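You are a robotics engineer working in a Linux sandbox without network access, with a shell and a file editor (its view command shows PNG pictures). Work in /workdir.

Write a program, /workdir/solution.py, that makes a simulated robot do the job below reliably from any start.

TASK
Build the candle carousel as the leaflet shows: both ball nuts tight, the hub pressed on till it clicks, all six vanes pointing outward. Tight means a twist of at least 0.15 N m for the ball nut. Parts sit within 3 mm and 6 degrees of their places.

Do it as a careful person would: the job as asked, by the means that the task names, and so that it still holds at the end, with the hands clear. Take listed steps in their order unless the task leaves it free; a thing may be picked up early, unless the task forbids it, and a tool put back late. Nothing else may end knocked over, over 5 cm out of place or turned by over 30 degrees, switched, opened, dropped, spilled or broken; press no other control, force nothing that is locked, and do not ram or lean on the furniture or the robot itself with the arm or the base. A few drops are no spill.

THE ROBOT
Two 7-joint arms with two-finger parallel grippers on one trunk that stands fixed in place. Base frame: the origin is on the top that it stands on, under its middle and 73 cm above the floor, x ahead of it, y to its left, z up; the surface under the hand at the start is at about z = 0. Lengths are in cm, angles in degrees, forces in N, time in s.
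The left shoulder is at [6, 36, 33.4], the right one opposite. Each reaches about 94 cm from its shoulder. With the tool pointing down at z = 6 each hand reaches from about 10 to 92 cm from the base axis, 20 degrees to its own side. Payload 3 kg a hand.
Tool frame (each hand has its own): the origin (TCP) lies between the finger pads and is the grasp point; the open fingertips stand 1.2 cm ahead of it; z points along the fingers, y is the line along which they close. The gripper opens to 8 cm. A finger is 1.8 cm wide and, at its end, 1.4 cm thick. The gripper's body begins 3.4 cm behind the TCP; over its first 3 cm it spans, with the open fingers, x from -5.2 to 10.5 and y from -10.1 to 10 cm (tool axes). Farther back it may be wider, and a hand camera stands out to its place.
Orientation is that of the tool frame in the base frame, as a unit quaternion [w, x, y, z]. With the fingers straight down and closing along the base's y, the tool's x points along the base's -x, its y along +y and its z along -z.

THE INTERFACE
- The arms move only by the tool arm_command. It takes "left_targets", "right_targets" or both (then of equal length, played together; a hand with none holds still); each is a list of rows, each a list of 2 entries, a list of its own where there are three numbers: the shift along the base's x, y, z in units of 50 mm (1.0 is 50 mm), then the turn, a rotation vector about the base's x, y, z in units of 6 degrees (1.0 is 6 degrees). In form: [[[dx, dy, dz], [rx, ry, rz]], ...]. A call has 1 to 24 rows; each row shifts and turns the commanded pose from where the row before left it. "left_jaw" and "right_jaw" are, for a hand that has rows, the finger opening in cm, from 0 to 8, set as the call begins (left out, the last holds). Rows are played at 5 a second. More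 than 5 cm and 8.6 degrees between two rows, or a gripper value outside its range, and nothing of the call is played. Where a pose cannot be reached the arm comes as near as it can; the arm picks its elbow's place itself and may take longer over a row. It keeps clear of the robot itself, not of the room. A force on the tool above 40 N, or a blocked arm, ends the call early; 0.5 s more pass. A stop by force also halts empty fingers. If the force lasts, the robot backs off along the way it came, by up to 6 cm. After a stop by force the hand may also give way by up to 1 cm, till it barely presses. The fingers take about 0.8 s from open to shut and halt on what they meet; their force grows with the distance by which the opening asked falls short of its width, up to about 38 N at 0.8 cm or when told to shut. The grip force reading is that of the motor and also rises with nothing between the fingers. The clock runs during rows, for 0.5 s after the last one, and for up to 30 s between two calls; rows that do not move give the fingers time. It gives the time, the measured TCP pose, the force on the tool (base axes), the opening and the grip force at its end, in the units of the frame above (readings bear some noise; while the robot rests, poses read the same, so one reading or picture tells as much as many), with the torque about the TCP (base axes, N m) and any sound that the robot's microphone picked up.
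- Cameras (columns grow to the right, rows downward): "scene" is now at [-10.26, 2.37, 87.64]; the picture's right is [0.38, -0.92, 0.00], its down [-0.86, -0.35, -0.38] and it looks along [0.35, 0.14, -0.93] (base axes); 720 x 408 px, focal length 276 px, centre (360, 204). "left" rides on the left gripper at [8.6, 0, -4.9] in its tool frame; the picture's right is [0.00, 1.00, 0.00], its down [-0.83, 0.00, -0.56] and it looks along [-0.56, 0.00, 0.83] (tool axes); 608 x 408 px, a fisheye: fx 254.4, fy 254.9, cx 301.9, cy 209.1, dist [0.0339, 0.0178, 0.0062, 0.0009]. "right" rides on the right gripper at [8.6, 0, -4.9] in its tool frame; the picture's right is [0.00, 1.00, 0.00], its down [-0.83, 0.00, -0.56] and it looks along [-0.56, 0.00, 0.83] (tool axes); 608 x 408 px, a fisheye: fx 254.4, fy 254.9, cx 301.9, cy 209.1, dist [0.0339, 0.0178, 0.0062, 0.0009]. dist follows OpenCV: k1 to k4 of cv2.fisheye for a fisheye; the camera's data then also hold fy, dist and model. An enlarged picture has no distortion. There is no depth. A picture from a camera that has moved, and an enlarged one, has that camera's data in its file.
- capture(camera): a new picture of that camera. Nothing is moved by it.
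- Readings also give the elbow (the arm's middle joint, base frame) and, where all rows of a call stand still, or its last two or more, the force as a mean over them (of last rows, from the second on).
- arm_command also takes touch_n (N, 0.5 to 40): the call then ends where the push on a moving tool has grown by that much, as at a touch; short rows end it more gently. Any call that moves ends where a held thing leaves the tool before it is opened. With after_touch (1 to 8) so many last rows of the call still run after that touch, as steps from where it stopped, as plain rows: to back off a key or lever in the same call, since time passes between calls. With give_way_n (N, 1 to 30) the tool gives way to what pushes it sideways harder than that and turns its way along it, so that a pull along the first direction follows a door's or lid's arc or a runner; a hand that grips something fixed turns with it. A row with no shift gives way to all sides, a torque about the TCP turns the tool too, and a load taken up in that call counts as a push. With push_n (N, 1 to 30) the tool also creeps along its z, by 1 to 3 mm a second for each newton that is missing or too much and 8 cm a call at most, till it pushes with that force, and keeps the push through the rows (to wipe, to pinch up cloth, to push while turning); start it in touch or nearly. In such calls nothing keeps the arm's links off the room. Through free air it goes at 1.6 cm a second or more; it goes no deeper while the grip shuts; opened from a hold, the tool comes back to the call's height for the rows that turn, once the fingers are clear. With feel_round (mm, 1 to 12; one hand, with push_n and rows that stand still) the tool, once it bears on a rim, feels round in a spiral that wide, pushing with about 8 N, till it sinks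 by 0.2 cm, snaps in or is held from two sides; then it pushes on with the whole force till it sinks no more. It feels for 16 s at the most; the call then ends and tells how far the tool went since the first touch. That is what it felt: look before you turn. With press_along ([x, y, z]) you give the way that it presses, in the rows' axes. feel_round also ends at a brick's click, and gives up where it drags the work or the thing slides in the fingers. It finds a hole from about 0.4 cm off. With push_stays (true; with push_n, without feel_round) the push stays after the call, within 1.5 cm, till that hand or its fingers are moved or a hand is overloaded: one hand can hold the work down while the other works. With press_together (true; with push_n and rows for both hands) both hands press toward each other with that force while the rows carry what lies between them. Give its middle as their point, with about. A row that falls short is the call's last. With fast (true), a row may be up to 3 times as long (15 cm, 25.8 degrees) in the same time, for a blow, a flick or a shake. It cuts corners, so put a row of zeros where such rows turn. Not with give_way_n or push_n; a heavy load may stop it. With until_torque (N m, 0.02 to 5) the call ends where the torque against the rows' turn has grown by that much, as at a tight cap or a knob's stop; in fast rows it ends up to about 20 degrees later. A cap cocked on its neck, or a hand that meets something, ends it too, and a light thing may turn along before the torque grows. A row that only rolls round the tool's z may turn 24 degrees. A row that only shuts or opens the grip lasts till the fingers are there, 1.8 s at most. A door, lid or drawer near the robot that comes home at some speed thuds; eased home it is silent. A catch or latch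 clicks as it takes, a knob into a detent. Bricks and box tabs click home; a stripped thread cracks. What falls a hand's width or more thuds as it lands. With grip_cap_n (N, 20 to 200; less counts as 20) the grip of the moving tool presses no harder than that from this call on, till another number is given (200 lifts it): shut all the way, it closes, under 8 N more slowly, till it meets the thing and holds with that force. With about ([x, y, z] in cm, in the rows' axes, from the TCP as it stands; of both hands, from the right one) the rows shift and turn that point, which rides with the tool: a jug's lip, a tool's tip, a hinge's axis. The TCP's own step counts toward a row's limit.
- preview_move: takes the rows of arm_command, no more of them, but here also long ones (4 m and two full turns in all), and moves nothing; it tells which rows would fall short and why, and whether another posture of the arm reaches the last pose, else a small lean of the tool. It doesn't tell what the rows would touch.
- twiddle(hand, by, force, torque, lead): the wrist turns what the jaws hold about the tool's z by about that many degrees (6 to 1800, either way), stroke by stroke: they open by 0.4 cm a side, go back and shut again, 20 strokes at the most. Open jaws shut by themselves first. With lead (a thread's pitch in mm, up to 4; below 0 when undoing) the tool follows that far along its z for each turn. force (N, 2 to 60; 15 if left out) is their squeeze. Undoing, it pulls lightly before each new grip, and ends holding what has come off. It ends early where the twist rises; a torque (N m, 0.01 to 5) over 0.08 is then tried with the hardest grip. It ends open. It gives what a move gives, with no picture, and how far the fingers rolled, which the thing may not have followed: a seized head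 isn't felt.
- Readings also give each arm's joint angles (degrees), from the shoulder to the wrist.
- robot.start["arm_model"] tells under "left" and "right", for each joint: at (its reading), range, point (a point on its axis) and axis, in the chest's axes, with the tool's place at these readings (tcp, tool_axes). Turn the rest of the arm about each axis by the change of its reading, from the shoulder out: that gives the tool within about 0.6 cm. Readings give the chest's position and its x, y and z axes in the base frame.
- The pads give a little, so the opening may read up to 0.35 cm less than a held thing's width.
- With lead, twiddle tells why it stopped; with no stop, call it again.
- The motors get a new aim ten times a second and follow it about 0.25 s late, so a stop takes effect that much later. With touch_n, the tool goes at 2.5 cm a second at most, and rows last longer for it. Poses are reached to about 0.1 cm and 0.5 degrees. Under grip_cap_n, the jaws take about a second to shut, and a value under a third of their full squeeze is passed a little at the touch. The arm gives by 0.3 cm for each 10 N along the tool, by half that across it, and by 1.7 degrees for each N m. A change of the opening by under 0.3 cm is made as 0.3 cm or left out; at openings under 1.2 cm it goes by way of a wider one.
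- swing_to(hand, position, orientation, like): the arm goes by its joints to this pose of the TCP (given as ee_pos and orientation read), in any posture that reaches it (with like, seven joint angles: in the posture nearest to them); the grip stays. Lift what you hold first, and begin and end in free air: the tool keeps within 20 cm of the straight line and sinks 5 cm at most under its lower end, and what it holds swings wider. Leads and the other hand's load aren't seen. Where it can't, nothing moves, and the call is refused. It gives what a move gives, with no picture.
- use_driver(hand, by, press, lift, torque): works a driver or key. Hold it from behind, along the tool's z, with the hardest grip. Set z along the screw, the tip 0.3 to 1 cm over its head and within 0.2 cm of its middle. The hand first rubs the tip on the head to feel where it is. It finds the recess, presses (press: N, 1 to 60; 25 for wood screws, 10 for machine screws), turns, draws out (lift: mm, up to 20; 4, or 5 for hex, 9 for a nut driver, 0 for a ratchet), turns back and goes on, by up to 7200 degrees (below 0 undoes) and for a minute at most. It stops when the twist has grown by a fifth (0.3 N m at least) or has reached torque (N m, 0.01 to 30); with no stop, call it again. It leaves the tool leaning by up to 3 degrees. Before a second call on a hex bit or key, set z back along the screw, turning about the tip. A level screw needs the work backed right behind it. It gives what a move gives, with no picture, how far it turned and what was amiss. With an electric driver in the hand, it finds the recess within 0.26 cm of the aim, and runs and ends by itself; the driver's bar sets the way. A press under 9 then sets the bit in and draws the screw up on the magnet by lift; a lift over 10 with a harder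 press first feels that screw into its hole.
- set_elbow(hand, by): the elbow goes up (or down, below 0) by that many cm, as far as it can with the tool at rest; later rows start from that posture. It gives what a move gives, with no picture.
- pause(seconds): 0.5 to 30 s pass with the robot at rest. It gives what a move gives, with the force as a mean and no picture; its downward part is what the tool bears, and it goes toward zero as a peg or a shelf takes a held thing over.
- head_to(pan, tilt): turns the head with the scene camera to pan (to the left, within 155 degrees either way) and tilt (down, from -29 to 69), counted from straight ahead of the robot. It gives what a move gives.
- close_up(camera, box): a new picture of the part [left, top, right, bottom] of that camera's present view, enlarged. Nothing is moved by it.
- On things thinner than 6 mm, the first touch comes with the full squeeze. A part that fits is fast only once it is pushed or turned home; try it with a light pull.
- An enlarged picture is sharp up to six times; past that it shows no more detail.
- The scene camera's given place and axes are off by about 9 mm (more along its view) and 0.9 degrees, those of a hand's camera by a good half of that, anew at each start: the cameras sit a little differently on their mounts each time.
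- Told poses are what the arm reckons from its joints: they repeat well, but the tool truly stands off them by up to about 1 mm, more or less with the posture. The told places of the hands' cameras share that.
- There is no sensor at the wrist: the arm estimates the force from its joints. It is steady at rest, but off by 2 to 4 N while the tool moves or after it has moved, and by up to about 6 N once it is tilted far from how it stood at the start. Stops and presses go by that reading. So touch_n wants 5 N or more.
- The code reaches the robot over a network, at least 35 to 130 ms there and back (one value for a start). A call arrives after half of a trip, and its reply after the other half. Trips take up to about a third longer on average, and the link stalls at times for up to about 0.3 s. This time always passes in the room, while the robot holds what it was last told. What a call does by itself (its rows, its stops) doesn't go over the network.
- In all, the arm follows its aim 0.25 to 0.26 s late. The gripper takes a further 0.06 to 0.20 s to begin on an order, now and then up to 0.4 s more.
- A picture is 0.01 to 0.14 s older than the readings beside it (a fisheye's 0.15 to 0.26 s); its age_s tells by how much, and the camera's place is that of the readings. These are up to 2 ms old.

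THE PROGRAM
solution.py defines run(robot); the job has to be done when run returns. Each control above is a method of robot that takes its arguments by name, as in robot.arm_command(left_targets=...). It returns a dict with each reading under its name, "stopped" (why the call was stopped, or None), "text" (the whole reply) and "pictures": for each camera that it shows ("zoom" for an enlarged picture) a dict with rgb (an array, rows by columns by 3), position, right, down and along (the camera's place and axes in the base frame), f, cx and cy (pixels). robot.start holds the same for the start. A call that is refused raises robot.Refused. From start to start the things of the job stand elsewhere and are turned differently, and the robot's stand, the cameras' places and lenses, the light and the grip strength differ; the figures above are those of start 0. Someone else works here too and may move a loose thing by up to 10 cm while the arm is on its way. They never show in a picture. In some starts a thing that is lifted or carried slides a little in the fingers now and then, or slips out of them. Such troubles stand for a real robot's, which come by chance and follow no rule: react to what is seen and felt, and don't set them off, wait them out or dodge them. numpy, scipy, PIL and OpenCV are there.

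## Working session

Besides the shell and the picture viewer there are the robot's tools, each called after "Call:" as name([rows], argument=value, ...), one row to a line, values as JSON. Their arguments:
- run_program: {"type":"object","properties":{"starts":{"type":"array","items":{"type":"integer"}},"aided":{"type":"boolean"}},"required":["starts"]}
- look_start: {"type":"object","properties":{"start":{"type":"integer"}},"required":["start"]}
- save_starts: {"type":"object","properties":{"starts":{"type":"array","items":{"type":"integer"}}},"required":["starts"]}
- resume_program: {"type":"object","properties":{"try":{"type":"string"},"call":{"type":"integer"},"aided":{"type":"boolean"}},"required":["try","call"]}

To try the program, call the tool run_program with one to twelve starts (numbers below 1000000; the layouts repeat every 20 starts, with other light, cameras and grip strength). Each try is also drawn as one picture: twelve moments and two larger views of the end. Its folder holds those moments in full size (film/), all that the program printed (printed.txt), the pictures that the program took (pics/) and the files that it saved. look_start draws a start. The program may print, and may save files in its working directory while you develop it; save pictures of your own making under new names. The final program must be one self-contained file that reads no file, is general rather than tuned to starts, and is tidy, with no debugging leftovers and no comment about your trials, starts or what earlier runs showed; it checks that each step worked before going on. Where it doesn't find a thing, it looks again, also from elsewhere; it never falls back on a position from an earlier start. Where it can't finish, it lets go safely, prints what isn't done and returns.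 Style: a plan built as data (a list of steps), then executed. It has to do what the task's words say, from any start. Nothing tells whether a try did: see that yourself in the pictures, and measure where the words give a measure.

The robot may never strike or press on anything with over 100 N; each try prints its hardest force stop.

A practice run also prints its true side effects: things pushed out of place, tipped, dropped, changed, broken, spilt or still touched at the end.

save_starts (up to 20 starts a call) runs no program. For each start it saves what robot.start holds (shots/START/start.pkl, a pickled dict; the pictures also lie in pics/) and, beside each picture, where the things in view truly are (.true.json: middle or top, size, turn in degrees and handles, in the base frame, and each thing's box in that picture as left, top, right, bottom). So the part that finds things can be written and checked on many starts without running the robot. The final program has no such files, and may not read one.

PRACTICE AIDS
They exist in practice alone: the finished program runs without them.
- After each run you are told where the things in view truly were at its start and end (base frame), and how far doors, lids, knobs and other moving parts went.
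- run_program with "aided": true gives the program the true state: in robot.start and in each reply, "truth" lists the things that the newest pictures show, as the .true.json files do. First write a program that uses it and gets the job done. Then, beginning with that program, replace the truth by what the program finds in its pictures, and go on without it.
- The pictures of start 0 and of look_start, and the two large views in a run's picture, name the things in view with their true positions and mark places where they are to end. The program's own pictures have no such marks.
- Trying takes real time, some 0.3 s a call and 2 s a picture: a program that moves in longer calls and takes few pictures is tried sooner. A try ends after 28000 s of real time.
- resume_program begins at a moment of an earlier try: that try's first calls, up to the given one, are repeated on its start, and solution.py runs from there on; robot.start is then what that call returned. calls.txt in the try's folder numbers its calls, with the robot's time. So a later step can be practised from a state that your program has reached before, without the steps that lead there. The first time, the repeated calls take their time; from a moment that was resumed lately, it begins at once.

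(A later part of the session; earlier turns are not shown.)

```bash
cd /workdir && cat src/50_cell.py src/60_work.py
```

```text
# ---------------------------------------------------------------------------- the work place

UNSEEN_HEIGHT = 28.0
PEDESTAL = Turned([(9.0, 0), (9.0, 11.5), (9.9, 12.5), (9.9, 40)]).surface(1.2)
KIT = (FOOT, TURNTABLE, TREE, HUB, BEAM, VANE, PILLAR, TEALIGHT, NUT)


class Cell:
    """The robot with what it knows of the table."""

    def __init__(self, robot):
        self.robot, self.reading = robot, robot.start
        self.things, self.stands, self.floor, self.first_yaw = [], np.zeros((0, 3)), UNSEEN_HEIGHT, 0.0
        self.bounds = np.array([(-35.0, -62.0, 0.0), (72.0, 66.5, 0.0)])
        self.left, self.right = self.arms = Arm(self, "left"), Arm(self, "right")

    def call(self, name, **arguments):
        self.reading = getattr(self.robot, name)(**arguments)
        for arm in self.arms:
            arm.check_hold()
        return self.reading

    def heard(self, *sounds):
        """Whether the microphone picked up one of these during the last call."""
        return any(sound in line for line in self.reading["text"].splitlines() if line.startswith("heard") for sound in sounds)

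    def other(self, arm):
        return self.left if arm is self.right else self.right

    def all(self, kind):
        return [thing for thing in self.things if thing.kind is kind]

    def loose(self, kind):
        return [thing for thing in self.all(kind) if thing.carrier is None]

    def built(self, kind):
        return [thing for thing in self.all(kind) if thing.carrier]

    def with_riders(self, thing):
        return [thing] + [part for rider in self.things if rider.carrier is thing for part in self.with_riders(rider)]

    def forget(self, *things):
        self.things = [thing for thing in self.things if thing not in things]

    def relocate(self, thing, frame):
        """Notes a thing's new pose; what it carries goes along."""
        for rider in self.things:
            if rider.carrier is thing:
                self.relocate(rider, frame @ inverse(thing.frame) @ rider.frame)
        thing.frame = frame

    def is_crowded(self, thing):
        """Whether a thing that stands on the table comes up against anything else there."""
        others = np.vstack([self.stands] + [t.cloud() for t in self.things if t not in self.with_riders(thing)])
        return not thing.carrier and cKDTree(others).query(thing.cloud())[0].min() < 0.6

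    def space(self, arm, without=(), parked=False, extra=()):
        """What an arm has to keep clear of; the other arm may be taken as parked out of its way."""
        other = self.other(arm)
        points = [t.cloud() for t in self.things if t not in without and t is not arm.held]
        points += [self.stands, column((0, 0), 6.5, 14), column(other.chain.shoulder[:2], 10, 40), *extra]
        centres = spaced((-4, 0, 10), (-10, 0, 95), 6)
        radii = np.full(len(centres), 6.0)
        if not parked:
            points.append(place(other.tool, HAND_CLOUD))
            limbs = limb_balls(other.chain, other.joints)
            centres, radii = np.vstack([centres, limbs[0][0]]), np.r_[radii, limbs[1] + 1.5]
        return Space(np.vstack(points), self.floor, self.bounds, (centres, radii),
                     (PEDESTAL + arm.chain.shoulder * (X + Y)).astype(np.float32))

    # measuring

    def near(self, *group):
        """The things that may hide some of a group. What the hands hold is noted in each view."""
        return [other for other in self.things if other not in (*group, self.left.held, self.right.held)
                and other.kind is not LEAFLET and norm(other.position[:2] - group[0].position[:2]) < 22]

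    def locate(self, thing, views, search):
        """Measures a thing that is about where it was last seen."""
        stance = thing.kind.stances[0]
        if thing.carrier:
            return self.locate_rotor(thing, views, 0.2, 2, 0)
        if thing.kind is FOOT and search > 0.5:
            self.follow_foot(views)
        freedom = resting(thing.frame, search, 3 * search * (thing.kind.repeat > 0), stance.lift, stance.lean)
        starts = [thing.rolled_to(roll) for roll in stance.rolls if search > 0.5]
        sighting = plainest(fit(views, thing.kind.shape, start, freedom, self.near(thing)) for start in starts or [thing.frame])
        self.relocate(thing, sighting.sure(thing))

    def follow_foot(self, views):
        """Finds the foot roughly, though it may have been pushed or turned a little way; tells whether it showed.
        The parts that are fixed on it show its turn better than it does itself."""
        foot = self.all(FOOT)[0]
        group = [foot] + [rider for rider in self.things if rider.carrier is foot and rider.kind is not TURNTABLE]
        sighting = fit(views, Assembly(group), foot.frame, resting(foot.frame, 3.0, 25), self.near(*group))
        if sighting.match > 0.45:
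            self.relocate(foot, sighting.frame)
        return sighting.match > 0.45

    def locate_rotor(self, thing, views, search, spin, rock):
        """Measures the turntable or the hub along with what it carries. They spin as one."""
        turntable, group = self.all(TURNTABLE)[0], self.with_riders(thing)
        freedom = Freedom(thing.frame, np.array([0.15, 0.15, 0.06, 0.3 + rock, 0.3 + rock, spin]),
                          np.array([search, search, 0, rock, rock, spin]))
        frame = fit(views, Assembly(group), thing.frame, freedom, self.near(*group)).sure(thing)
        self.relocate(turntable, frame @ inverse(thing.frame) @ turntable.frame)
        turntable.seat = upright(turntable.seat[:3, 3], yaw_of(turntable.frame) - yaw_of(turntable.carrier.frame))

    def square_up(self):
        """Forgets the small errors of earlier measurements: the foot lies flat, and each part sits in its seat."""
        foot = self.all(FOOT)[0]
        foot.frame = upright(foot.position * (X + Y), yaw_of(foot.frame))
        for thing in self.with_riders(foot)[1:]:
            thing.frame = thing.carrier.frame @ thing.seat

    def locate_built(self, thing, view):
        """Measures the foot, unless the vanes hide it, then what rides on it. Until the beam is on,
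        the turntable rocks on its pin."""
        if thing.kind is RACK_SLOT:
            return self.locate(thing, [view], 0.5)
        self.square_up()
        try:
            self.locate(self.all(FOOT)[0], [view], 1.0)
        except Failed:
            if thing.kind is not HUB:
                raise
        if thing.kind is not FOOT:
            rocks = not self.built(BEAM)
            self.locate_rotor(thing, [view], 0.3 * (not rocks), 25, 4 * rocks)

    # looking about

    def survey_of(self, views):
        screens = [(pose(arm.chain.shoulder * (X + Y) + Z * 20), np.array([9.0, 9, 20])) for arm in self.arms]
        screens += [(pose(Z * 10), np.array([5.0, 5, 10]))]
        screens += [(thing.frame @ LEAFLET_FACE[0], LEAFLET_FACE[1]) for thing in self.all(LEAFLET)]
        return Survey(views, screens)

    def overview(self, arm, x, y, yaw=0.0):
        """A wide picture from high over a place."""
        self.other(arm).park()
        arm.go(*[arm.aimed(np.array([x + ahead, y, 0]), yaw, tilt, distance)
                 for ahead in (0, 6, 12) for distance in (44, 50) for tilt in (-25, -10)])
        return arm.look()

    def calibrate(self, arm, foot):
        """Looks at the foot from several sides to learn how the hand's camera sits. Gives the wide views."""
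        close, wide = [], []
        rim = np.vstack([around(11.5, 3) * 11.5, around(9, 3) * 9 + Z * 15])
        for yaw, tilt in ((-90, 5), (-80, -28), (0, -15), (70, -25), (35, 5), (-40, 0)):
            if len(close) < 4:
                try:
                    arm.go(*[arm.aimed(foot.position + Z * 2, yaw * arm.outward, tilt, d) for d in range(36, 54, 4)])
                except Failed:
                    continue
                close.append(arm.look(place(foot.frame, rim)))
                if yaw:
                    wide.append(arm.look())
        arm.mounting, foot.frame = mounting_error(close, foot.frame)
        return wide

    def take_stock(self):
        """Finds the foot, checks both hand cameras on it, then finds the leaflet and all the parts."""
        for arm in self.arms:
            arm.move(shifted(arm.tool, Z * max(0.0, 36 - arm.tool[2, 3])))
        views = []
        for arm, sides in ((self.right, (-20, 0, 20)), (self.left, (36,))):
            own = []
            for y in sides:
                own.append(self.overview(arm, 36, y))
                self.things = self.things or self.survey_of(own[-1:]).find(FOOT, 1, [])
                if self.things:
                    break
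            else:
                raise Failed("the foot was not found")
            own += self.calibrate(arm, self.things[0])
            for view in own:
                view.camera = view.told @ arm.mounting
            views += own
        self.things += self.survey_of(views).find(LEAFLET, 1, self.things)
        survey = self.survey_of(views)
        for kind in KIT[1:]:
            self.things += survey.find(kind, kind.count, self.things)
        self.stands = survey.stands([t for t in self.things if t.kind.colour == "brown"])
        self.floor, self.first_yaw = 0.0, yaw_of(self.things[0].frame)
        if self.missing():
            self.recount(self.right, self.things[0].position)
        self.stands = np.vstack([self.stands] + [column(t.position[:2], 4.5, 2.0) for t in self.all(TURNTABLE)])

    def missing(self):
        return [kind for kind in KIT if len(self.all(kind)) < kind.count]

    def recount(self, arm, near):
        """Looks over the table again, about a place and then farther off, till every part is accounted for."""
        arm.rise_to(22)
        x, y = np.clip(near[:2], (20, -36), (46, 44))
        spots = [(x, y, 0), (x, y, -60 * arm.outward), (26, -28, 70), (46, -22, 0), (20, 2, 40), (42, 10, 0), (34, 42, -40)]
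        views = []
        for k, (x, y, yaw) in enumerate(spots):
            arm = arm if k < 2 else self.left if y > 0 else self.right
            try:
                views.append(self.overview(arm, x, y, yaw))
            except Dropped:
                raise
            except Failed:
                continue
            if len(views) > 1:
                survey = self.survey_of(views)
                for thing in [t for t in self.things if t.kind in KIT and t not in (self.left.held, self.right.held)]:
                    self.confirm(thing, survey, near)
                for kind in self.missing():
                    self.things += survey.find(kind, kind.count - len(self.all(kind)), self.things,
                                               0.3 if k + 1 == len(spots) else 0.45)
                if not self.missing():
                    return

    def seek_anew(self, kind):
        """Forgets where the loose parts of a kind were taken to be, and looks for them again."""
        self.forget(*self.loose(kind))
        self.recount(self.right, self.all(FOOT)[0].position)

    def confirm(self, thing, survey, near):
        """Forgets a loose thing that no longer shows where it was; the foot is sought anew, with all that it carries."""
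        views = survey.best_views(thing.cloud().mean(0))
        if not views or thing.carrier or norm(thing.position - near) > 25:
            return
        if thing.kind is not FOOT:
            others = [other for other in self.things if other is not thing]
            if fit(views, thing.kind.shape, thing.frame, resting(thing.frame, 0.4), others).match < 0.4:
                self.forget(thing)
        elif not self.follow_foot(views):
            for foot in survey.find(FOOT, 1, []):
                swing = wrap(yaw_of(foot.frame) - yaw_of(thing.frame), FOOT.repeat)
                self.relocate(thing, upright(foot.position, yaw_of(thing.frame) + swing))
                self.follow_foot(survey.best_views(thing.cloud().mean(0)) or views)


# ---------------------------------------------------------------------------- choosing how to do a step

@dataclass(eq=False)
class Grasp:
    """Ways to hold a part: the pads close on the upright line through a point of its own frame,
    and the fingertips reach down to that point."""
    point: tuple
    width: float
    tilt: float = 0.0
    yaws: tuple = tuple(range(0, 360, 15))
    cost: float = 0.0
    play: float = 1.4

    @property
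    def opening(self):
        return self.width + self.play

    def tool(self, yaw):
        axes = tool_axes(yaw, self.tilt)
        height = abs(axes[2]) @ (0.9, 0, 1.2)
        return pose(self.point + Z * height - 0.3 * axes[:, 2] * (X + Y), axes)


@dataclass(eq=False)
class Step:
    """Puts one part in one of its free seats, which are poses in the carrier's frame. The part goes down
    by `entry` from where it first meets its seat; `finish` names what takes it home from there.
    With `braces`, the other hand holds the carousel meanwhile, by one of these grasps on the beam.
    Parts within `corner` of an arm's base go first, while the carousel still leaves room to get at them.
    Where no hand can do the step, or none at a `bearable` cost, `detour` is called to change that.
    A part that is taken `leaves` an empty socket."""
    text: str
    kind: Kind
    carrier: Kind
    seats: list
    entry: float
    grasps: list
    finish: str = "rest"
    over_spindle: bool = False
    braces: list = ()
    corner: float = 0.0
    detour: object = None
    bearable: float = np.inf
    leaves: Kind = None

    @property
    def approach(self):
        return SPINDLE_LEVEL - self.seats[0][2, 3] if self.over_spindle else self.entry


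@dataclass(eq=False)
class Station:
    """A pose of the hand at work, with the pose above it that it comes from and the posture there."""
    tool: np.ndarray
    above: np.ndarray
    joints: np.ndarray
    cost: float


@dataclass(eq=False)
class Way:
    arm: "Arm"
    thing: Thing
    grasp: Grasp
    hold: np.ndarray
    carrier: Thing
    seat: np.ndarray
    pick: Station
    put: Station
    cost: float

    @property
    def rise(self):
        return clearing(self.thing.kind, self.grasp)


LEAST_ROOM, HOPELESS = 0.6, 6


def clearing(kind, grasp):
    """How far the hand has to rise to be well clear of the part."""
    return max(3.5, kind.top - grasp.point[2] + 1.5)


def stations(arm, space, tools, rise, opening):
    """For each pose the best way to come straight down to it from that much higher, or None."""
    keys = [tuple(np.round(tool[:3], 2).ravel() + 0.0) for tool in tools]
    tools = np.array(list(dict(zip(keys, tools)).values()))
    gaps = np.full(len(tools), 3.0)
    for lift in np.linspace(0, rise, int(rise / 2) + 2):
        clear = np.flatnonzero(gaps > LEAST_ROOM)
        if len(clear):
            gaps[clear] = np.minimum(gaps[clear], space.hand_gaps(raised(tools[clear], lift), opening, at_work=True))
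    best, clear = {}, np.flatnonzero(gaps > LEAST_ROOM)
    index, low = arm.postures(tools[clear]) if len(clear) else ([], [])
    if len(index):
        index = clear[index]
        above = raised(tools[index], rise)
        high, reached = arm.chain.solve(above, low, 20)
        limbs = np.minimum(*[space.ball_gaps(*limb_balls(arm.chain, joints)) for joints in (low, high)])
        room = np.minimum(arm.chain.room(low), arm.chain.room(high))
        costs = (np.maximum(2 - gaps[index], 0) ** 2 + 3 * np.maximum(1 - room, 0) ** 2 + abs(low[:, 4]) / 120
                 + 0.3 * np.maximum(3 - limbs, 0))
        for k in np.argsort(-costs):
            if reached[k] and limbs[k] > 1 and room[k] > 0.2 and abs(high[k] - low[k]).max() < 25 + 3 * rise:
                best[index[k]] = Station(tools[index[k]], above[k], high[k], costs[k])
    order = {key: k for k, key in enumerate(dict.fromkeys(keys))}
    return [best.get(order[key]) for key in keys]


def seat_turns(kind):
    """The turns about its own axis that leave a part looking the same."""
    return [upright((0, 0, 0), yaw) for yaw in np.arange(0, 360, kind.repeat or 15)]


class Planner:
    def __init__(self, cell):
        self.cell, self.arm, self.shunned, self.job = cell, cell.left, [], None

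    def free_seats(self, step):
        """Each as (the carrier, the seat in its frame). Of the nuts, the one nearer the robot's middle goes first:
        the other hand is the more cramped then, and a bare rod is the easiest thing for it to hold."""
        free = [(carrier, seat) for carrier in self.cell.all(step.carrier) for seat in step.seats
                if all(norm(thing.seat[:3, 3] - seat[:3, 3]) > 0.9 for thing in self.cell.built(step.kind))
                or carrier.kind not in KIT]
        return sorted(free, key=lambda pair: abs((pair[0].frame @ pair[1])[1, 3]))[:1] if step.braces else free

    def ways(self, step, things, arm, grasp):
        picks, holds = [], [grasp.tool(yaw) for yaw in grasp.yaws]
        for thing in things:
            found = stations(arm, self.cell.space(arm, [thing], parked=True), [thing.footing() @ hold for hold in holds],
                             clearing(step.kind, grasp), grasp.opening)
            picks += [(thing, hold, pick) for hold, pick in zip(holds, found) if pick]
        return self.ways_from(step, arm, grasp, picks)

    def ways_from(self, step, arm, grasp, picks):
        """The ways to a free seat from each of some picks, given as (the part, the hold on it, the station)."""
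        seats = [(carrier, seat @ spin) for carrier, seat in self.free_seats(step) for spin in seat_turns(step.kind)
                 if not step.braces or (carrier.frame[:3, :3] @ seat[:3, 3])[1] * arm.outward > 0]
        pairs = [(*pick, *seat) for pick in picks for seat in seats]
        if not pairs:
            return []
        puts = stations(arm, self.cell.space(arm, parked=True),
                        [carrier.frame @ seat @ hold for _, hold, _, carrier, seat in pairs],
                        step.approach + 2, grasp.width + RELEASE_PLAY)
        return [Way(arm, thing, grasp, hold, carrier, seat, pick, put,
                    self.first_cost(arm, grasp) + pick.cost + put.cost + abs(pick.joints - put.joints).max() / 300)
                for (thing, hold, pick, carrier, seat), put in zip(pairs, puts) if put]

    def first_cost(self, arm, grasp):
        return grasp.cost + 0.4 * (arm is not self.arm)

    def setbacks(self, way):
        """How badly ways like this one have fared in this step."""
        return sum(weight for arm, joints, weight in self.shunned for station in (way.pick, way.put)
                   if arm is way.arm and abs(joints - station.joints).max() < 20)

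    def merit(self, way):
        return way.cost + self.setbacks(way)

    def ranked(self, ways):
        return sorted((way for way in ways if self.setbacks(way) < HOPELESS), key=self.merit)

    def passable(self, way):
        arm, load = way.arm, boxes_of(way.thing.kind.shape.solids, inverse(way.hold))
        legs = [(self.cell.space(arm, parked=True), arm.joints, way.pick.joints, way.grasp.opening, []),
                (self.cell.space(arm, [way.thing], parked=True), way.pick.joints, way.put.joints, way.grasp.width, load)]
        for leg in legs:
            if not arm.finds_way(*leg):
                self.shunned.append((arm, leg[2], HOPELESS))
                return False
        return True

    def brace(self, step, way):
        """How the other hand can hold the carousel, clear of the room that the working hand turns in: (grasp, station)."""
        helper, beam = self.cell.other(way.arm), self.cell.all(BEAM)[0]
        swept = place(pose(way.arm.tool[:3, 3] + Z * 2.8), column((0, 0), 11, 14))
        space = self.cell.space(helper, [beam], extra=[swept])
        options = [(grasp, station) for grasp in step.braces for station in stations(
            helper, space, [beam.frame @ grasp.tool(yaw) for yaw in grasp.yaws], BRACE_RISE, grasp.opening) if station]
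        options.sort(key=lambda pair: pair[0].cost + pair[1].cost + abs(pair[1].joints[2]) / 100)
        for grasp, station in options[:12:3]:
            if helper.finds_way(self.cell.space(helper), helper.joints, station.joints, grasp.opening, []):
                return grasp, station
        raise Failed("the other hand can't get hold of the carousel")

    def handhold(self, thing, grasps, angle):
        """The roomiest way to take hold of a thing where it is and turn it by an angle: (arm, grasp, station)."""
        options = []
        for arm, grasp in itertools.product(self.cell.arms, grasps):
            tools = [thing.frame @ grasp.tool(yaw) for yaw in grasp.yaws]
            for station in stations(arm, self.cell.space(arm, [thing], parked=True), tools, BRACE_RISE, grasp.opening):
                if station and np.prod(arm.roll_range(station.joints) + angle) < 0:
                    options.append((arm, grasp, station))
        if not options:
            raise Failed(f"no hand can get at the {thing.kind.name}")
        return min(options, key=lambda option: self.first_cost(*option[:2]) + option[2].cost)

    def spare_place(self, way):
        """A free spot on the table at which the hand can lay its part down: (the part's pose, the station)."""
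        arm, cloud = way.arm, way.thing.kind.shape.cloud
        space = self.cell.space(arm)
        taken = cKDTree(space.points[:, :2])
        spots = [upright((x, y, 0), yaw) for x in range(22, 48, 3) for y in range(-30, 46, 3) for yaw in range(0, 360, 30)]
        spots = [spot for spot in spots if taken.query(place(spot, cloud[::5])[:, :2])[0].min() > 3.5]
        spots.sort(key=lambda spot: norm((spot @ way.hold - arm.tool)[:3] * (8, 8, 8, 1)).sum())
        found = stations(arm, space, [spot @ way.hold for spot in spots[:150]], way.rise, way.grasp.opening)
        if not any(found):
            raise Failed(f"there is no room to lay the {way.thing.kind.name} down")
        return min(((spot, station) for spot, station in zip(spots, found) if station), key=lambda pair: pair[1].cost)

    def choose(self, step):
        """The roomiest way to take a loose part to a free seat, or None."""
        def from_base(thing):
            return min(norm((thing.position - arm.chain.shoulder)[:2]) for arm in self.cell.arms)

        loose = sorted(self.cell.loose(step.kind), key=from_base)
        groups = [[thing] for thing in loose if from_base(thing) < step.corner] + [loose]
        return next(filter(None, (self.choose_among(step, things) for things in groups)), None)

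    def choose_among(self, step, things):
        untried = sorted(itertools.product(self.cell.arms, step.grasps), key=lambda pair: self.first_cost(*pair))
        ways = []
        for _ in range(8):
            ways = self.ranked(ways)
            while untried and (not ways or self.merit(ways[0]) > self.first_cost(*untried[0]) + 0.5):
                ways = self.ranked(ways + self.ways(step, things, *untried.pop(0)))
            if ways and self.passable(ways[0]):
                self.arm = ways[0].arm
                return ways[0]
        return None

    def choose_anew(self, step, way):
        """A way on from here for a part as it now sits in the fingers, or None."""
        arm = way.arm
        ways = self.ways_from(step, arm, way.grasp, [(way.thing, inverse(arm.grip), Station(arm.tool, arm.tool, arm.joints, 0))])
        return next(filter(self.passable, self.ranked(ways)[:5]), None)


RELEASE_PLAY, BRACE_RISE = 0.8, 4.5
```

```bash
cd /workdir && cat src/65_build.py
```

```text
# ---------------------------------------------------------------------------- doing a step

PITCH, FREE_TURNS, LEAST_TURNS, TIGHT = 0.1, 4.0, 5.8, 0.22
TURNING_GRASP = Grasp((0, 0, 1.0), 2.4)
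SPINDLE_GRASP = Grasp((0, 0, 15.1), 0.6, play=2.4)


def close_on(cell, arm, thing, goal, rise):
    """From above, brings the open fingers round a thing, measuring it on the way; goal() gives the tool's pose."""
    first = arm.look()
    cell.locate(thing, [first], 1.0)
    if not arm.can_reach(raised(goal(), rise), goal()):
        raise Failed(f"the arm does not get down to the {thing.kind.name}")
    arm.move(raised(goal(), rise))
    if arm.move(raised(goal(), 0.2), 0.5, rest=2, touch_n=8):
        raise Failed(f"the hand met something on its way to the {thing.kind.name}")
    cell.locate(thing, [arm.look(thing.cloud()), first], 0.3)
    arm.move_exactly(goal(), 0.09)


class Job:
    """One part on its way from the table to its seat."""

    def __init__(self, planner, step, way):
        self.planner, self.cell, self.step, self.way = planner, planner.cell, step, way
        self.arm, self.thing, self.carrier, self.name = way.arm, way.thing, way.carrier, step.kind.name
        self.arrived = self.threaded = self.entered = False
        self.helper, self.turns = None, 0.0

    def seat(self, height=0.0):
        """The part's pose at that height over its seat."""
        frame = self.carrier.frame @ self.way.seat
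        return shifted(frame, frame[:3, 2] * height)

    def mouth(self, height=0.0):
        return self.seat(self.step.entry + height)

    def on_spindle(self, height=0.0):
        return pose(place(self.cell.all(TURNTABLE)[0].frame, Z * (SPINDLE_TOP + height)), self.seat()[:3, :3])

    def tool_for(self, frame):
        return frame @ inverse(self.arm.grip)

    def held_frame(self):
        return self.arm.tool @ self.arm.grip

    def proceed(self):
        """Goes on from wherever the part is."""
        arm, way = self.arm, self.way
        if not arm.held:
            self.retake() if self.arrived else self.pick()
        if not self.arrived:
            arm.travel(way.put.joints, way.put.above)
            self.arrived = True
        if self.step.over_spindle and not self.threaded:
            self.thread()
        if not self.entered:
            self.enter(self.carrier, self.mouth)
            self.entered = True
        getattr(self, self.step.finish)()
        self.let_go(way.grasp.width + RELEASE_PLAY)
        self.check_seat()

    # seeing

    def check_grip(self, view):
        """Measures how the held part sits in the fingers; it may have slid down or swung between the pads."""
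        arm, kind, across = self.arm, self.step.kind, unit(self.arm.tool[:3, 1] * (X + Y))
        pivot = pose(place(arm.tool, Z * 0.4), np.column_stack([np.cross(across, Z), across, Z]))
        spin = kind.repeat > 0
        firm, slid = (fit([view], kind.shape, self.held_frame(), Freedom(pivot, np.array(spread), np.array(search)))
                      for spread, search in (((0.1, 0.1, 0.02, 0.3, 0.3, spin), (0.1, 0.1, 0, 0, 0, 0)),
                                             ((0.3, 0.1, 0.5, 0.5, 10, spin), (0.4, 0, 1.0, 0, 24, 0))))
        doubt = 0.06 + angle_between(firm.frame[:3, 2], slid.frame[:3, 2]) / 150
        sighting = slid if slid.match > firm.match + doubt else firm
        if sighting.match < 0.3:
            raise Failed(f"the {self.name} does not sit in the fingers as it should")
        self.thing.frame, arm.grip = sighting.frame, inverse(arm.tool) @ sighting.frame
        view.load = [Thing(kind, sighting.frame)]
        if angle_between(arm.grip[:3, 2], self.way.hold[2, :3]) > 7 and not self.threaded:
            raise Askew(f"the {self.name} sits askew in the fingers")

    def look_at_held(self, *more):
        view = self.arm.look(np.vstack([place(self.held_frame(), self.step.kind.shape.cloud), *more]))
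        self.check_grip(view)
        return view

    def peek(self, point):
        """Moves aside, no farther than needed, so that the camera sees a point past the held part."""
        arm = self.arm
        tools = [shifted(arm.tool, heading(yaw) * far) for far in (0, 1.5, 2.5, 3.5) for yaw in np.arange(0, 360, 45.0)]
        gaps = self.cell.space(arm).hand_gaps(np.array(tools), arm.gap, arm.load())
        ring, fingers = point + around(0.7, 1) * 0.7 + Z * 0.05, Shape(hand_shape(arm.gap)[0], grain=9, spacing=9)
        shown = []
        for tool, gap in zip(tools, gaps):
            rays = ring + np.linspace(0.01, 1, 60)[:, None, None] * (place(tool, arm.mount[:3, 3]) - ring)
            screens = [(self.step.kind.shape, tool @ arm.grip), (fingers, tool)]
            screens += [(other.kind.shape, other.frame) for other in self.cell.near(self.thing) if other.carrier]
            hidden = np.any([shape.holds(place(inverse(frame), rays)) for shape, frame in screens], (0, 1))
            shown.append(1 - hidden.mean() - 0.08 * norm(tool[:3, 3] - arm.tool[:3, 3]) - (gap < min(gaps[0], 1.2) - 0.1))
        best = tools[int(np.argmax(shown))]
        if best is not tools[0] and arm.can_reach(best):
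            arm.move(best, 1.0, rest=2)
        return arm.look()

    def height_over_seat(self):
        """Looks for the part, which the hand has left, on its way into its seat. None if it isn't there."""
        thing, reach = self.thing, self.step.entry / 2 + 0.3
        view, spin = self.arm.look(place(self.mouth(), thing.kind.shape.cloud) if reach < 2 else None), thing.kind.repeat > 0
        there = Freedom(self.seat(), np.array([0.2, 0.2, 0.15, 0.5, 0.5, spin]), np.array([0.3, 0.3, 0, 0, 0, spin]))
        above = Freedom(self.seat(reach), np.array([0.2, 0.2, reach, 2, 2, spin]), np.array([0.2, 0.2, reach, 0, 0, 0]))
        sighting = plainest(fit([view], thing.kind.shape, freedom.pivot, freedom, self.cell.near(thing))
                            for freedom in (there, above))
        if sighting.match < 0.35:
            return None
        thing.frame = sighting.frame
        return thing.position[2] - self.seat()[2, 3]

    def check_seat(self):
        height = self.height_over_seat()
        if height is None or height > 0.5:
            raise Failed(f"the {self.name} has not stayed in its seat")
        self.note_seated()

    def note_seated(self):
        self.thing.frame = self.seat()
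        if self.carrier.kind in KIT:
            self.thing.carrier, self.thing.seat = self.carrier, self.way.seat
        else:
            self.cell.forget(self.carrier)

    # handling

    def grip(self):
        arm, grasp = self.arm, self.way.grasp
        arm.set_jaw(0)
        if abs(arm.gap - grasp.width + 0.07) > 0.22:
            raise Failed(f"the fingers missed the {self.name}")
        arm.held, arm.held_gap, arm.grip = self.thing, arm.gap, inverse(arm.tool) @ self.thing.frame
        arm.grip = shifted(arm.grip, -Y * place(arm.grip, grasp.point + 0.25 * Z)[1])

    def pick(self):
        arm, thing, way = self.arm, self.thing, self.way
        self.cell.other(arm).park()
        arm.set_jaw(way.grasp.opening)
        arm.travel(way.pick.joints, way.pick.above)
        close_on(self.cell, arm, thing, lambda: thing.footing() @ way.hold, way.rise)
        self.grip()
        if arm.move(raised(arm.tool, way.rise), 1.0, rest=1):
            raise Failed(f"the {self.name} did not come up")
        if self.step.leaves and lean_of(thing.frame) < 5:
            self.cell.things.append(Thing(self.step.leaves, thing.footing()))
        self.look_at_held()

    def retake(self):
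        """Takes hold again of a part that has stuck on its way into its seat."""
        arm, way = self.arm, self.way
        goal = pose(self.thing.position, self.seat()[:3, :3]) @ way.hold
        arm.move(raised(goal, way.rise), 1.5)
        if arm.move(goal, 0.5, rest=2, touch_n=8):
            raise Failed(f"the hand met something on its way to the {self.name}")
        self.grip()

    def lay_down(self):
        arm, (spot, station) = self.arm, self.planner.spare_place(self.way)
        arm.travel(station.joints, station.above)
        arm.move(raised(station.tool, -0.1), 0.3, touch_n=7)
        self.let_go(self.way.grasp.opening)
        self.thing.frame = spot

    def let_go(self, opening):
        self.arm.held = None
        self.arm.set_jaw(opening)
        self.arm.move(raised(self.arm.tool, self.way.rise), 1.5, rest=2)

    def line_up(self, target, mouth):
        """Brings the held part to just over a mouth, measuring both it and the thing that has the mouth.
        A part that is already threaded on the spindle can't be moved aside for the first look."""
        first = self.arm.look() if self.threaded else self.peek(mouth()[:3, 3])
        self.check_grip(first)
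        if not self.threaded:
            self.cell.locate_built(target, first)
        for height, step in ((1.5, 1.0), (0.5, 0.5)):
            if self.arm.move(self.tool_for(mouth(height)), step, rest=2 * (height < 1), touch_n=10):
                raise Failed(f"the {self.name} met something over its seat")
        second = self.look_at_held(mouth()[:3, 3] + CORNERS * (3, 3, 0))
        if not self.threaded:
            self.cell.locate(target, [second, first], 0.3)
        self.arm.move_exactly(self.tool_for(mouth(0.25)))

    def lower(self, frame, step, force):
        """Lowers the held part toward a pose till it bears; tells how far it is still above it."""
        self.arm.move(self.tool_for(frame), step, touch_n=force)
        self.thing.frame = self.held_frame()
        return self.thing.position[2] - frame[2, 3]

    def feel_round(self, target, mouth, reach):
        """Feels for the way down past a rim that the part bears on; tells whether it has sunk."""
        before = self.arm.tool[2, 3]
        self.arm.play([STILL] * 3, push_n=8, feel_round=reach, press_along=[0, 0, -1])
        self.thing.frame = self.held_frame()
        if self.arm.tool[2, 3] > before - 0.45:
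            return False
        self.cell.relocate(target, shifted(target.frame, (self.thing.position - mouth()[:3, 3]) * (X + Y)))
        return True

    def enter(self, target, mouth):
        """Starts the held part into a mouth: by sight, and where that fails by feel."""
        for reach in (3, 3, 5):
            self.line_up(target, mouth)
            if self.lower(mouth(-0.55), 0.1, 7) < 0.25:
                return
            if self.feel_round(target, mouth, reach) and self.thing.position[2] < mouth(-0.3)[2, 3]:
                return
            self.arm.move(raised(self.arm.tool, 2.0), 1.0, rest=1)
        raise Failed(f"the {self.name} did not go in")

    def thread(self):
        """Slips the part over the spindle. It sinks just the same if it swings in the fingers instead, so look."""
        self.enter(self.cell.all(TURNTABLE)[0], self.on_spindle)
        self.lower(self.on_spindle(-1.1), 0.2, 7)
        self.look_at_held()
        if self.thing.position[2] > self.on_spindle(-0.5)[2, 3]:
            raise Failed(f"the {self.name} did not go over the spindle")
        self.threaded = True
        self.lower(self.mouth(1.5), 0.3, 10)

    def rest(self):
        """Lowers the part into its seat. It may catch on the way, as where a rod's thread ends."""
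        for attempt in range(4):
            if self.thing.position[2] > self.seat(1.5)[2, 3]:
                self.lower(self.seat(0.6), 0.25, 10)
            short = self.lower(self.seat(-0.12), 0.1, 10)
            if short < 0.35:
                return
            if not self.feel_round(self.carrier, self.mouth, 2) and self.threaded:
                self.waggle(0.8 * (attempt + 1))
        raise Failed(f"the {self.name} stopped {short:.1f} cm short of its seat")

    def waggle(self, angle):
        """Turns the part a little either way about its upright axis while pressing it down."""
        rows = [[[0.0, 0.0, 0.0], [0.0, 0.0, way * angle / 24]] for way in [1] * 4 + [-1] * 8 + [1] * 4]
        about = self.held_frame()[:3, 3] - self.arm.tool[:3, 3]
        self.arm.play(rows, push_n=5, press_along=[0, 0, -1], about=about.tolist())

    def press(self):
        """Pushes the hub down the spindle, harder each time, till it clicks."""
        self.lower(self.seat(), 0.1, 6)
        for depth in (0.5, 0.75, 0.95):
            self.lower(self.seat(-depth), 0.1, 34)
            if self.cell.heard("snap", "click"):
                return
        raise Failed(f"the {self.name} did not click")

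    # screwing

    def brace(self):
        """The other hand forks the carousel's far side, so that it can't turn along with a nut. Gives its grasp."""
        helper, foot = self.cell.other(self.arm), self.cell.all(FOOT)[0]
        grasp, station = self.planner.brace(self.step, self.way)
        hold = inverse(foot.frame) @ station.tool
        helper.set_jaw(grasp.opening)
        helper.travel(station.joints, station.above)
        self.helper = helper
        close_on(self.cell, helper, foot, lambda: foot.frame @ hold, BRACE_RISE)
        helper.set_jaw(grasp.width + 0.6)
        return grasp

    def release_brace(self):
        if self.helper:
            helper, self.helper = self.helper, None
            helper.set_jaw(helper.gap + 1.6)
            helper.move(raised(helper.tool, BRACE_RISE), 1.5, rest=2)

    def regrip(self, wind_back_to=None):
        arm = self.arm
        if arm.gap < self.way.grasp.width + 0.35:
            arm.set_jaw(self.way.grasp.width + RELEASE_PLAY)
        if wind_back_to is not None:
            if arm.roll(arm.roll_range()[0]) or arm.move(pose(wind_back_to, arm.tool[:3, :3]), rest=1):
                raise Failed("the hand met something")
        arm.set_jaw(0)
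        if abs(arm.gap - self.way.grasp.width) > 0.35:
            raise Failed(f"the fingers lost the {self.name}")

    def screw(self):
        """Runs the nut down stroke by stroke, the carousel free to centre itself under the hand. Then, with the
        carousel held fast, turns on till the twist keeps rising at once from each fresh grip."""
        arm, hold = self.arm, TURNING_GRASP.tool(0)
        self.lower(self.seat(), 0.1, 5)
        arm.held = None
        arm.set_jaw(self.way.grasp.opening)
        arm.move_exactly(upright(np.r_[self.seat()[:2, 3], self.thing.position[2]], yaw_of(arm.tool @ inverse(hold))) @ hold)
        grasp = self.brace()
        self.regrip()
        start, stalls = arm.tool[:3, 3] + Z * self.turns * PITCH, 0
        lowest = max(self.seat()[2, 3], NUT_LEVEL) + hold[2, 3]
        while stalls < 3:
            if self.turns > 9:
                self.turns = FREE_TURNS
                raise Failed(f"the {self.name} does not get tight")
            yaw, stroke = yaw_of(arm.tool), arm.roll_range()[1]
            if self.turns < FREE_TURNS:
                stopped = arm.move(raised(arm.tool, -PITCH)) or arm.roll(stroke)
            else:
                if self.helper.gap > grasp.width + 0.3:
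                    self.helper.set_jaw(0)
                if abs(self.helper.gap - grasp.width) > 0.3:
                    raise Failed("the other hand missed the carousel")
                stopped = arm.roll(stroke, 6 if stalls else 12, until_torque=TIGHT)
            gained = (yaw - yaw_of(arm.tool) + 20) % 360 - 20
            self.turns += gained / 360
            stalls = stalls + 1 if stopped and gained < 40 and self.turns > LEAST_TURNS else max(stalls - 1, 0)
            height = max(start[2] - self.turns * PITCH + 0.05, lowest)
            self.regrip(np.r_[start[:2], height] if arm.roll_range()[1] < 70 else None)
        arm.roll(55, 5)
        arm.set_jaw(self.way.grasp.width + RELEASE_PLAY)
        self.release_brace()
        self.cell.locate(self.carrier, [self.cell.other(arm).look()], 1.0)

    # after a failed attempt

    def recover(self, failure):
        """Backs off and finds out where things are now. Gives the job to go on with, or None to begin afresh."""
        arm, way, cell = self.arm, self.way, self.cell
        cell.call("pause", seconds=1.0)
        if arm.held:
            return self.carry_on(failure)
        arm.set_jaw(max(arm.gap, way.grasp.opening))
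        self.release_brace()
        if self.arrived:
            arm.rise_to(max(arm.tool[2, 3], (self.mouth(way.rise) @ way.hold)[2, 3]))
            height = self.height_over_seat()
            if height is not None and height < 0.35 and self.step.finish == "rest":
                return self.note_seated()
            if height is not None and (height < self.step.entry - 0.3 or self.threaded):
                self.entered = height < self.step.entry - 0.3
                return self
        if not isinstance(failure, Dropped):
            self.planner.shunned.append((arm, way.pick.joints, 2))
        cell.forget(self.thing)
        cell.recount(arm, self.thing.position)
        return None

    def carry_on(self, failure):
        """With the part still in the fingers: another way to a seat, or else a fresh grasp from the table."""
        arm, way = self.arm, self.way
        arm.rise_to(max(arm.tool[2, 3] + 2, way.put.above[2, 3] * self.arrived))
        self.arrived = self.threaded = self.entered = False
        if not isinstance(failure, Askew):
            self.planner.shunned.append((arm, way.put.joints, 1))
            self.cell.recount(arm, self.carrier.position)
        by_corners = abs(arm.grip[1, 2]) > 0.08
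        onward = None if by_corners else self.planner.choose_anew(self.step, way)
        if onward:
            return Job(self.planner, self.step, onward)
        return self.lay_down()

    def give_up(self):
        """Lets go: of a part that has been started into its seat where it is, of any other on the table."""
        self.release_brace()
        if self.arm.held and (self.entered or self.threaded):
            self.let_go(self.way.grasp.opening)
        elif self.arm.held:
            self.arm.rise_to(self.arm.tool[2, 3] + 3)
            self.lay_down()


def shunt_vane(planner, step):
    way = planner.choose(SHUNT_VANE)
    if not way:
        raise Failed("no hand can take a vane to its place")
    return Job(planner, SHUNT_VANE, way)


def swivel(planner, step, thing, pivot, angles, handle, grasps):
    """Turns a thing about a pivot, by a handle on it, through that one of the angles that leaves the best way
    to do a step. Gives the job if that is best done as things stand."""
    cell, frame, options = planner.cell, thing.frame, []
    pivot_on_thing = place(inverse(frame), pivot)

    def turned(angle, start):
        axis = pose(place(start, pivot_on_thing))
        return axis @ upright((0, 0, 0), angle) @ inverse(axis) @ start

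    for angle in angles:
        cell.relocate(thing, turned(angle, frame))
        way = planner.choose(step)
        if way:
            options.append((way.cost + bool(angle) * (0.2 + abs(angle) / 200 + 2 * cell.is_crowded(thing)), angle, way))
    cell.relocate(thing, frame)
    if not options:
        raise Failed(f"no hand can take a {step.kind.name} to its place")
    _, angle, way = min(options, key=lambda option: option[0])
    if not angle:
        return Job(planner, step, way)
    arm, grasp, station = planner.handhold(handle, grasps, angle)
    hold = inverse(frame) @ station.tool
    cell.other(arm).park()
    arm.set_jaw(grasp.opening)
    arm.travel(station.joints, station.above)
    cell.locate_built(thing, arm.look())
    close_on(cell, arm, thing, lambda: pose(place(thing.frame, hold[:3, 3]), station.tool[:3, :3]), BRACE_RISE)
    arm.set_jaw(0)
    arm.circle(place(thing.frame, pivot_on_thing), angle)
    arm.set_jaw(grasp.opening)
    arm.move(raised(arm.tool, BRACE_RISE), 1.5, rest=2)
    cell.relocate(thing, turned(angle, thing.frame))
    if thing.carrier:
        thing.seat = thing.seat @ upright((0, 0, 0), angle)
    cell.locate_built(thing, arm.look())
    return None


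def spin_turntable(planner, step):
    turntable = planner.cell.all(TURNTABLE)[0]
    return swivel(planner, step, turntable, turntable.position, range(-150, 181, 30), turntable, [SPINDLE_GRASP])


def swivel_carousel(planner, step):
    """A little way, by the beam and about the nut that is already on."""
    cell = planner.cell
    foot, nuts = cell.all(FOOT)[0], cell.built(NUT)
    so_far = wrap(yaw_of(foot.frame) - cell.first_yaw)
    angles = [0] + [angle for angle in (-21, -14, -7, 7, 14, 21) if nuts and abs(so_far + angle) < MOST_SWIVEL]
    return swivel(planner, step, foot, (nuts or [foot])[0].position, angles, cell.all(BEAM)[0], SET_BEAM.grasps)


MOST_SWIVEL = 24


# ---------------------------------------------------------------------------- working through a plan

def undone(cell, plan):
    return [step for k, step in enumerate(plan) if len(cell.built(step.kind)) <= plan[:k].count(step)]


def begin(planner, step):
    """A job that does the step or leads up to it; None where a detour has just been made."""
    way = planner.choose(step)
    if way and way.put.cost <= step.bearable:
        return Job(planner, step, way)
    if step.detour and planner.cell.loose(step.kind):
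        return step.detour(planner, step)
    raise Failed(f"no hand can take a {step.kind.name} to its place")


def work_through(planner, plan):
    cell, job, failure, rounds, left = planner.cell, None, None, 0, None
    while steps := undone(cell, plan):
        if len(steps) != left:
            planner.shunned, rounds, left = [], 0, len(steps)
        rounds += 1 if job or not failure else 3
        if rounds > ROUNDS:
            raise failure or Failed(f"the {steps[0].kind.name} did not get to its place")
        try:
            if failure:
                print(f"{failure}; trying again")
                job = job.recover(failure) if job else cell.seek_anew(steps[0].kind)
            else:
                planner.job = job = job or begin(planner, steps[0])
                job = job and job.proceed()
            failure = None
        except Failed as new:
            failure = new


ROUNDS = 14
```

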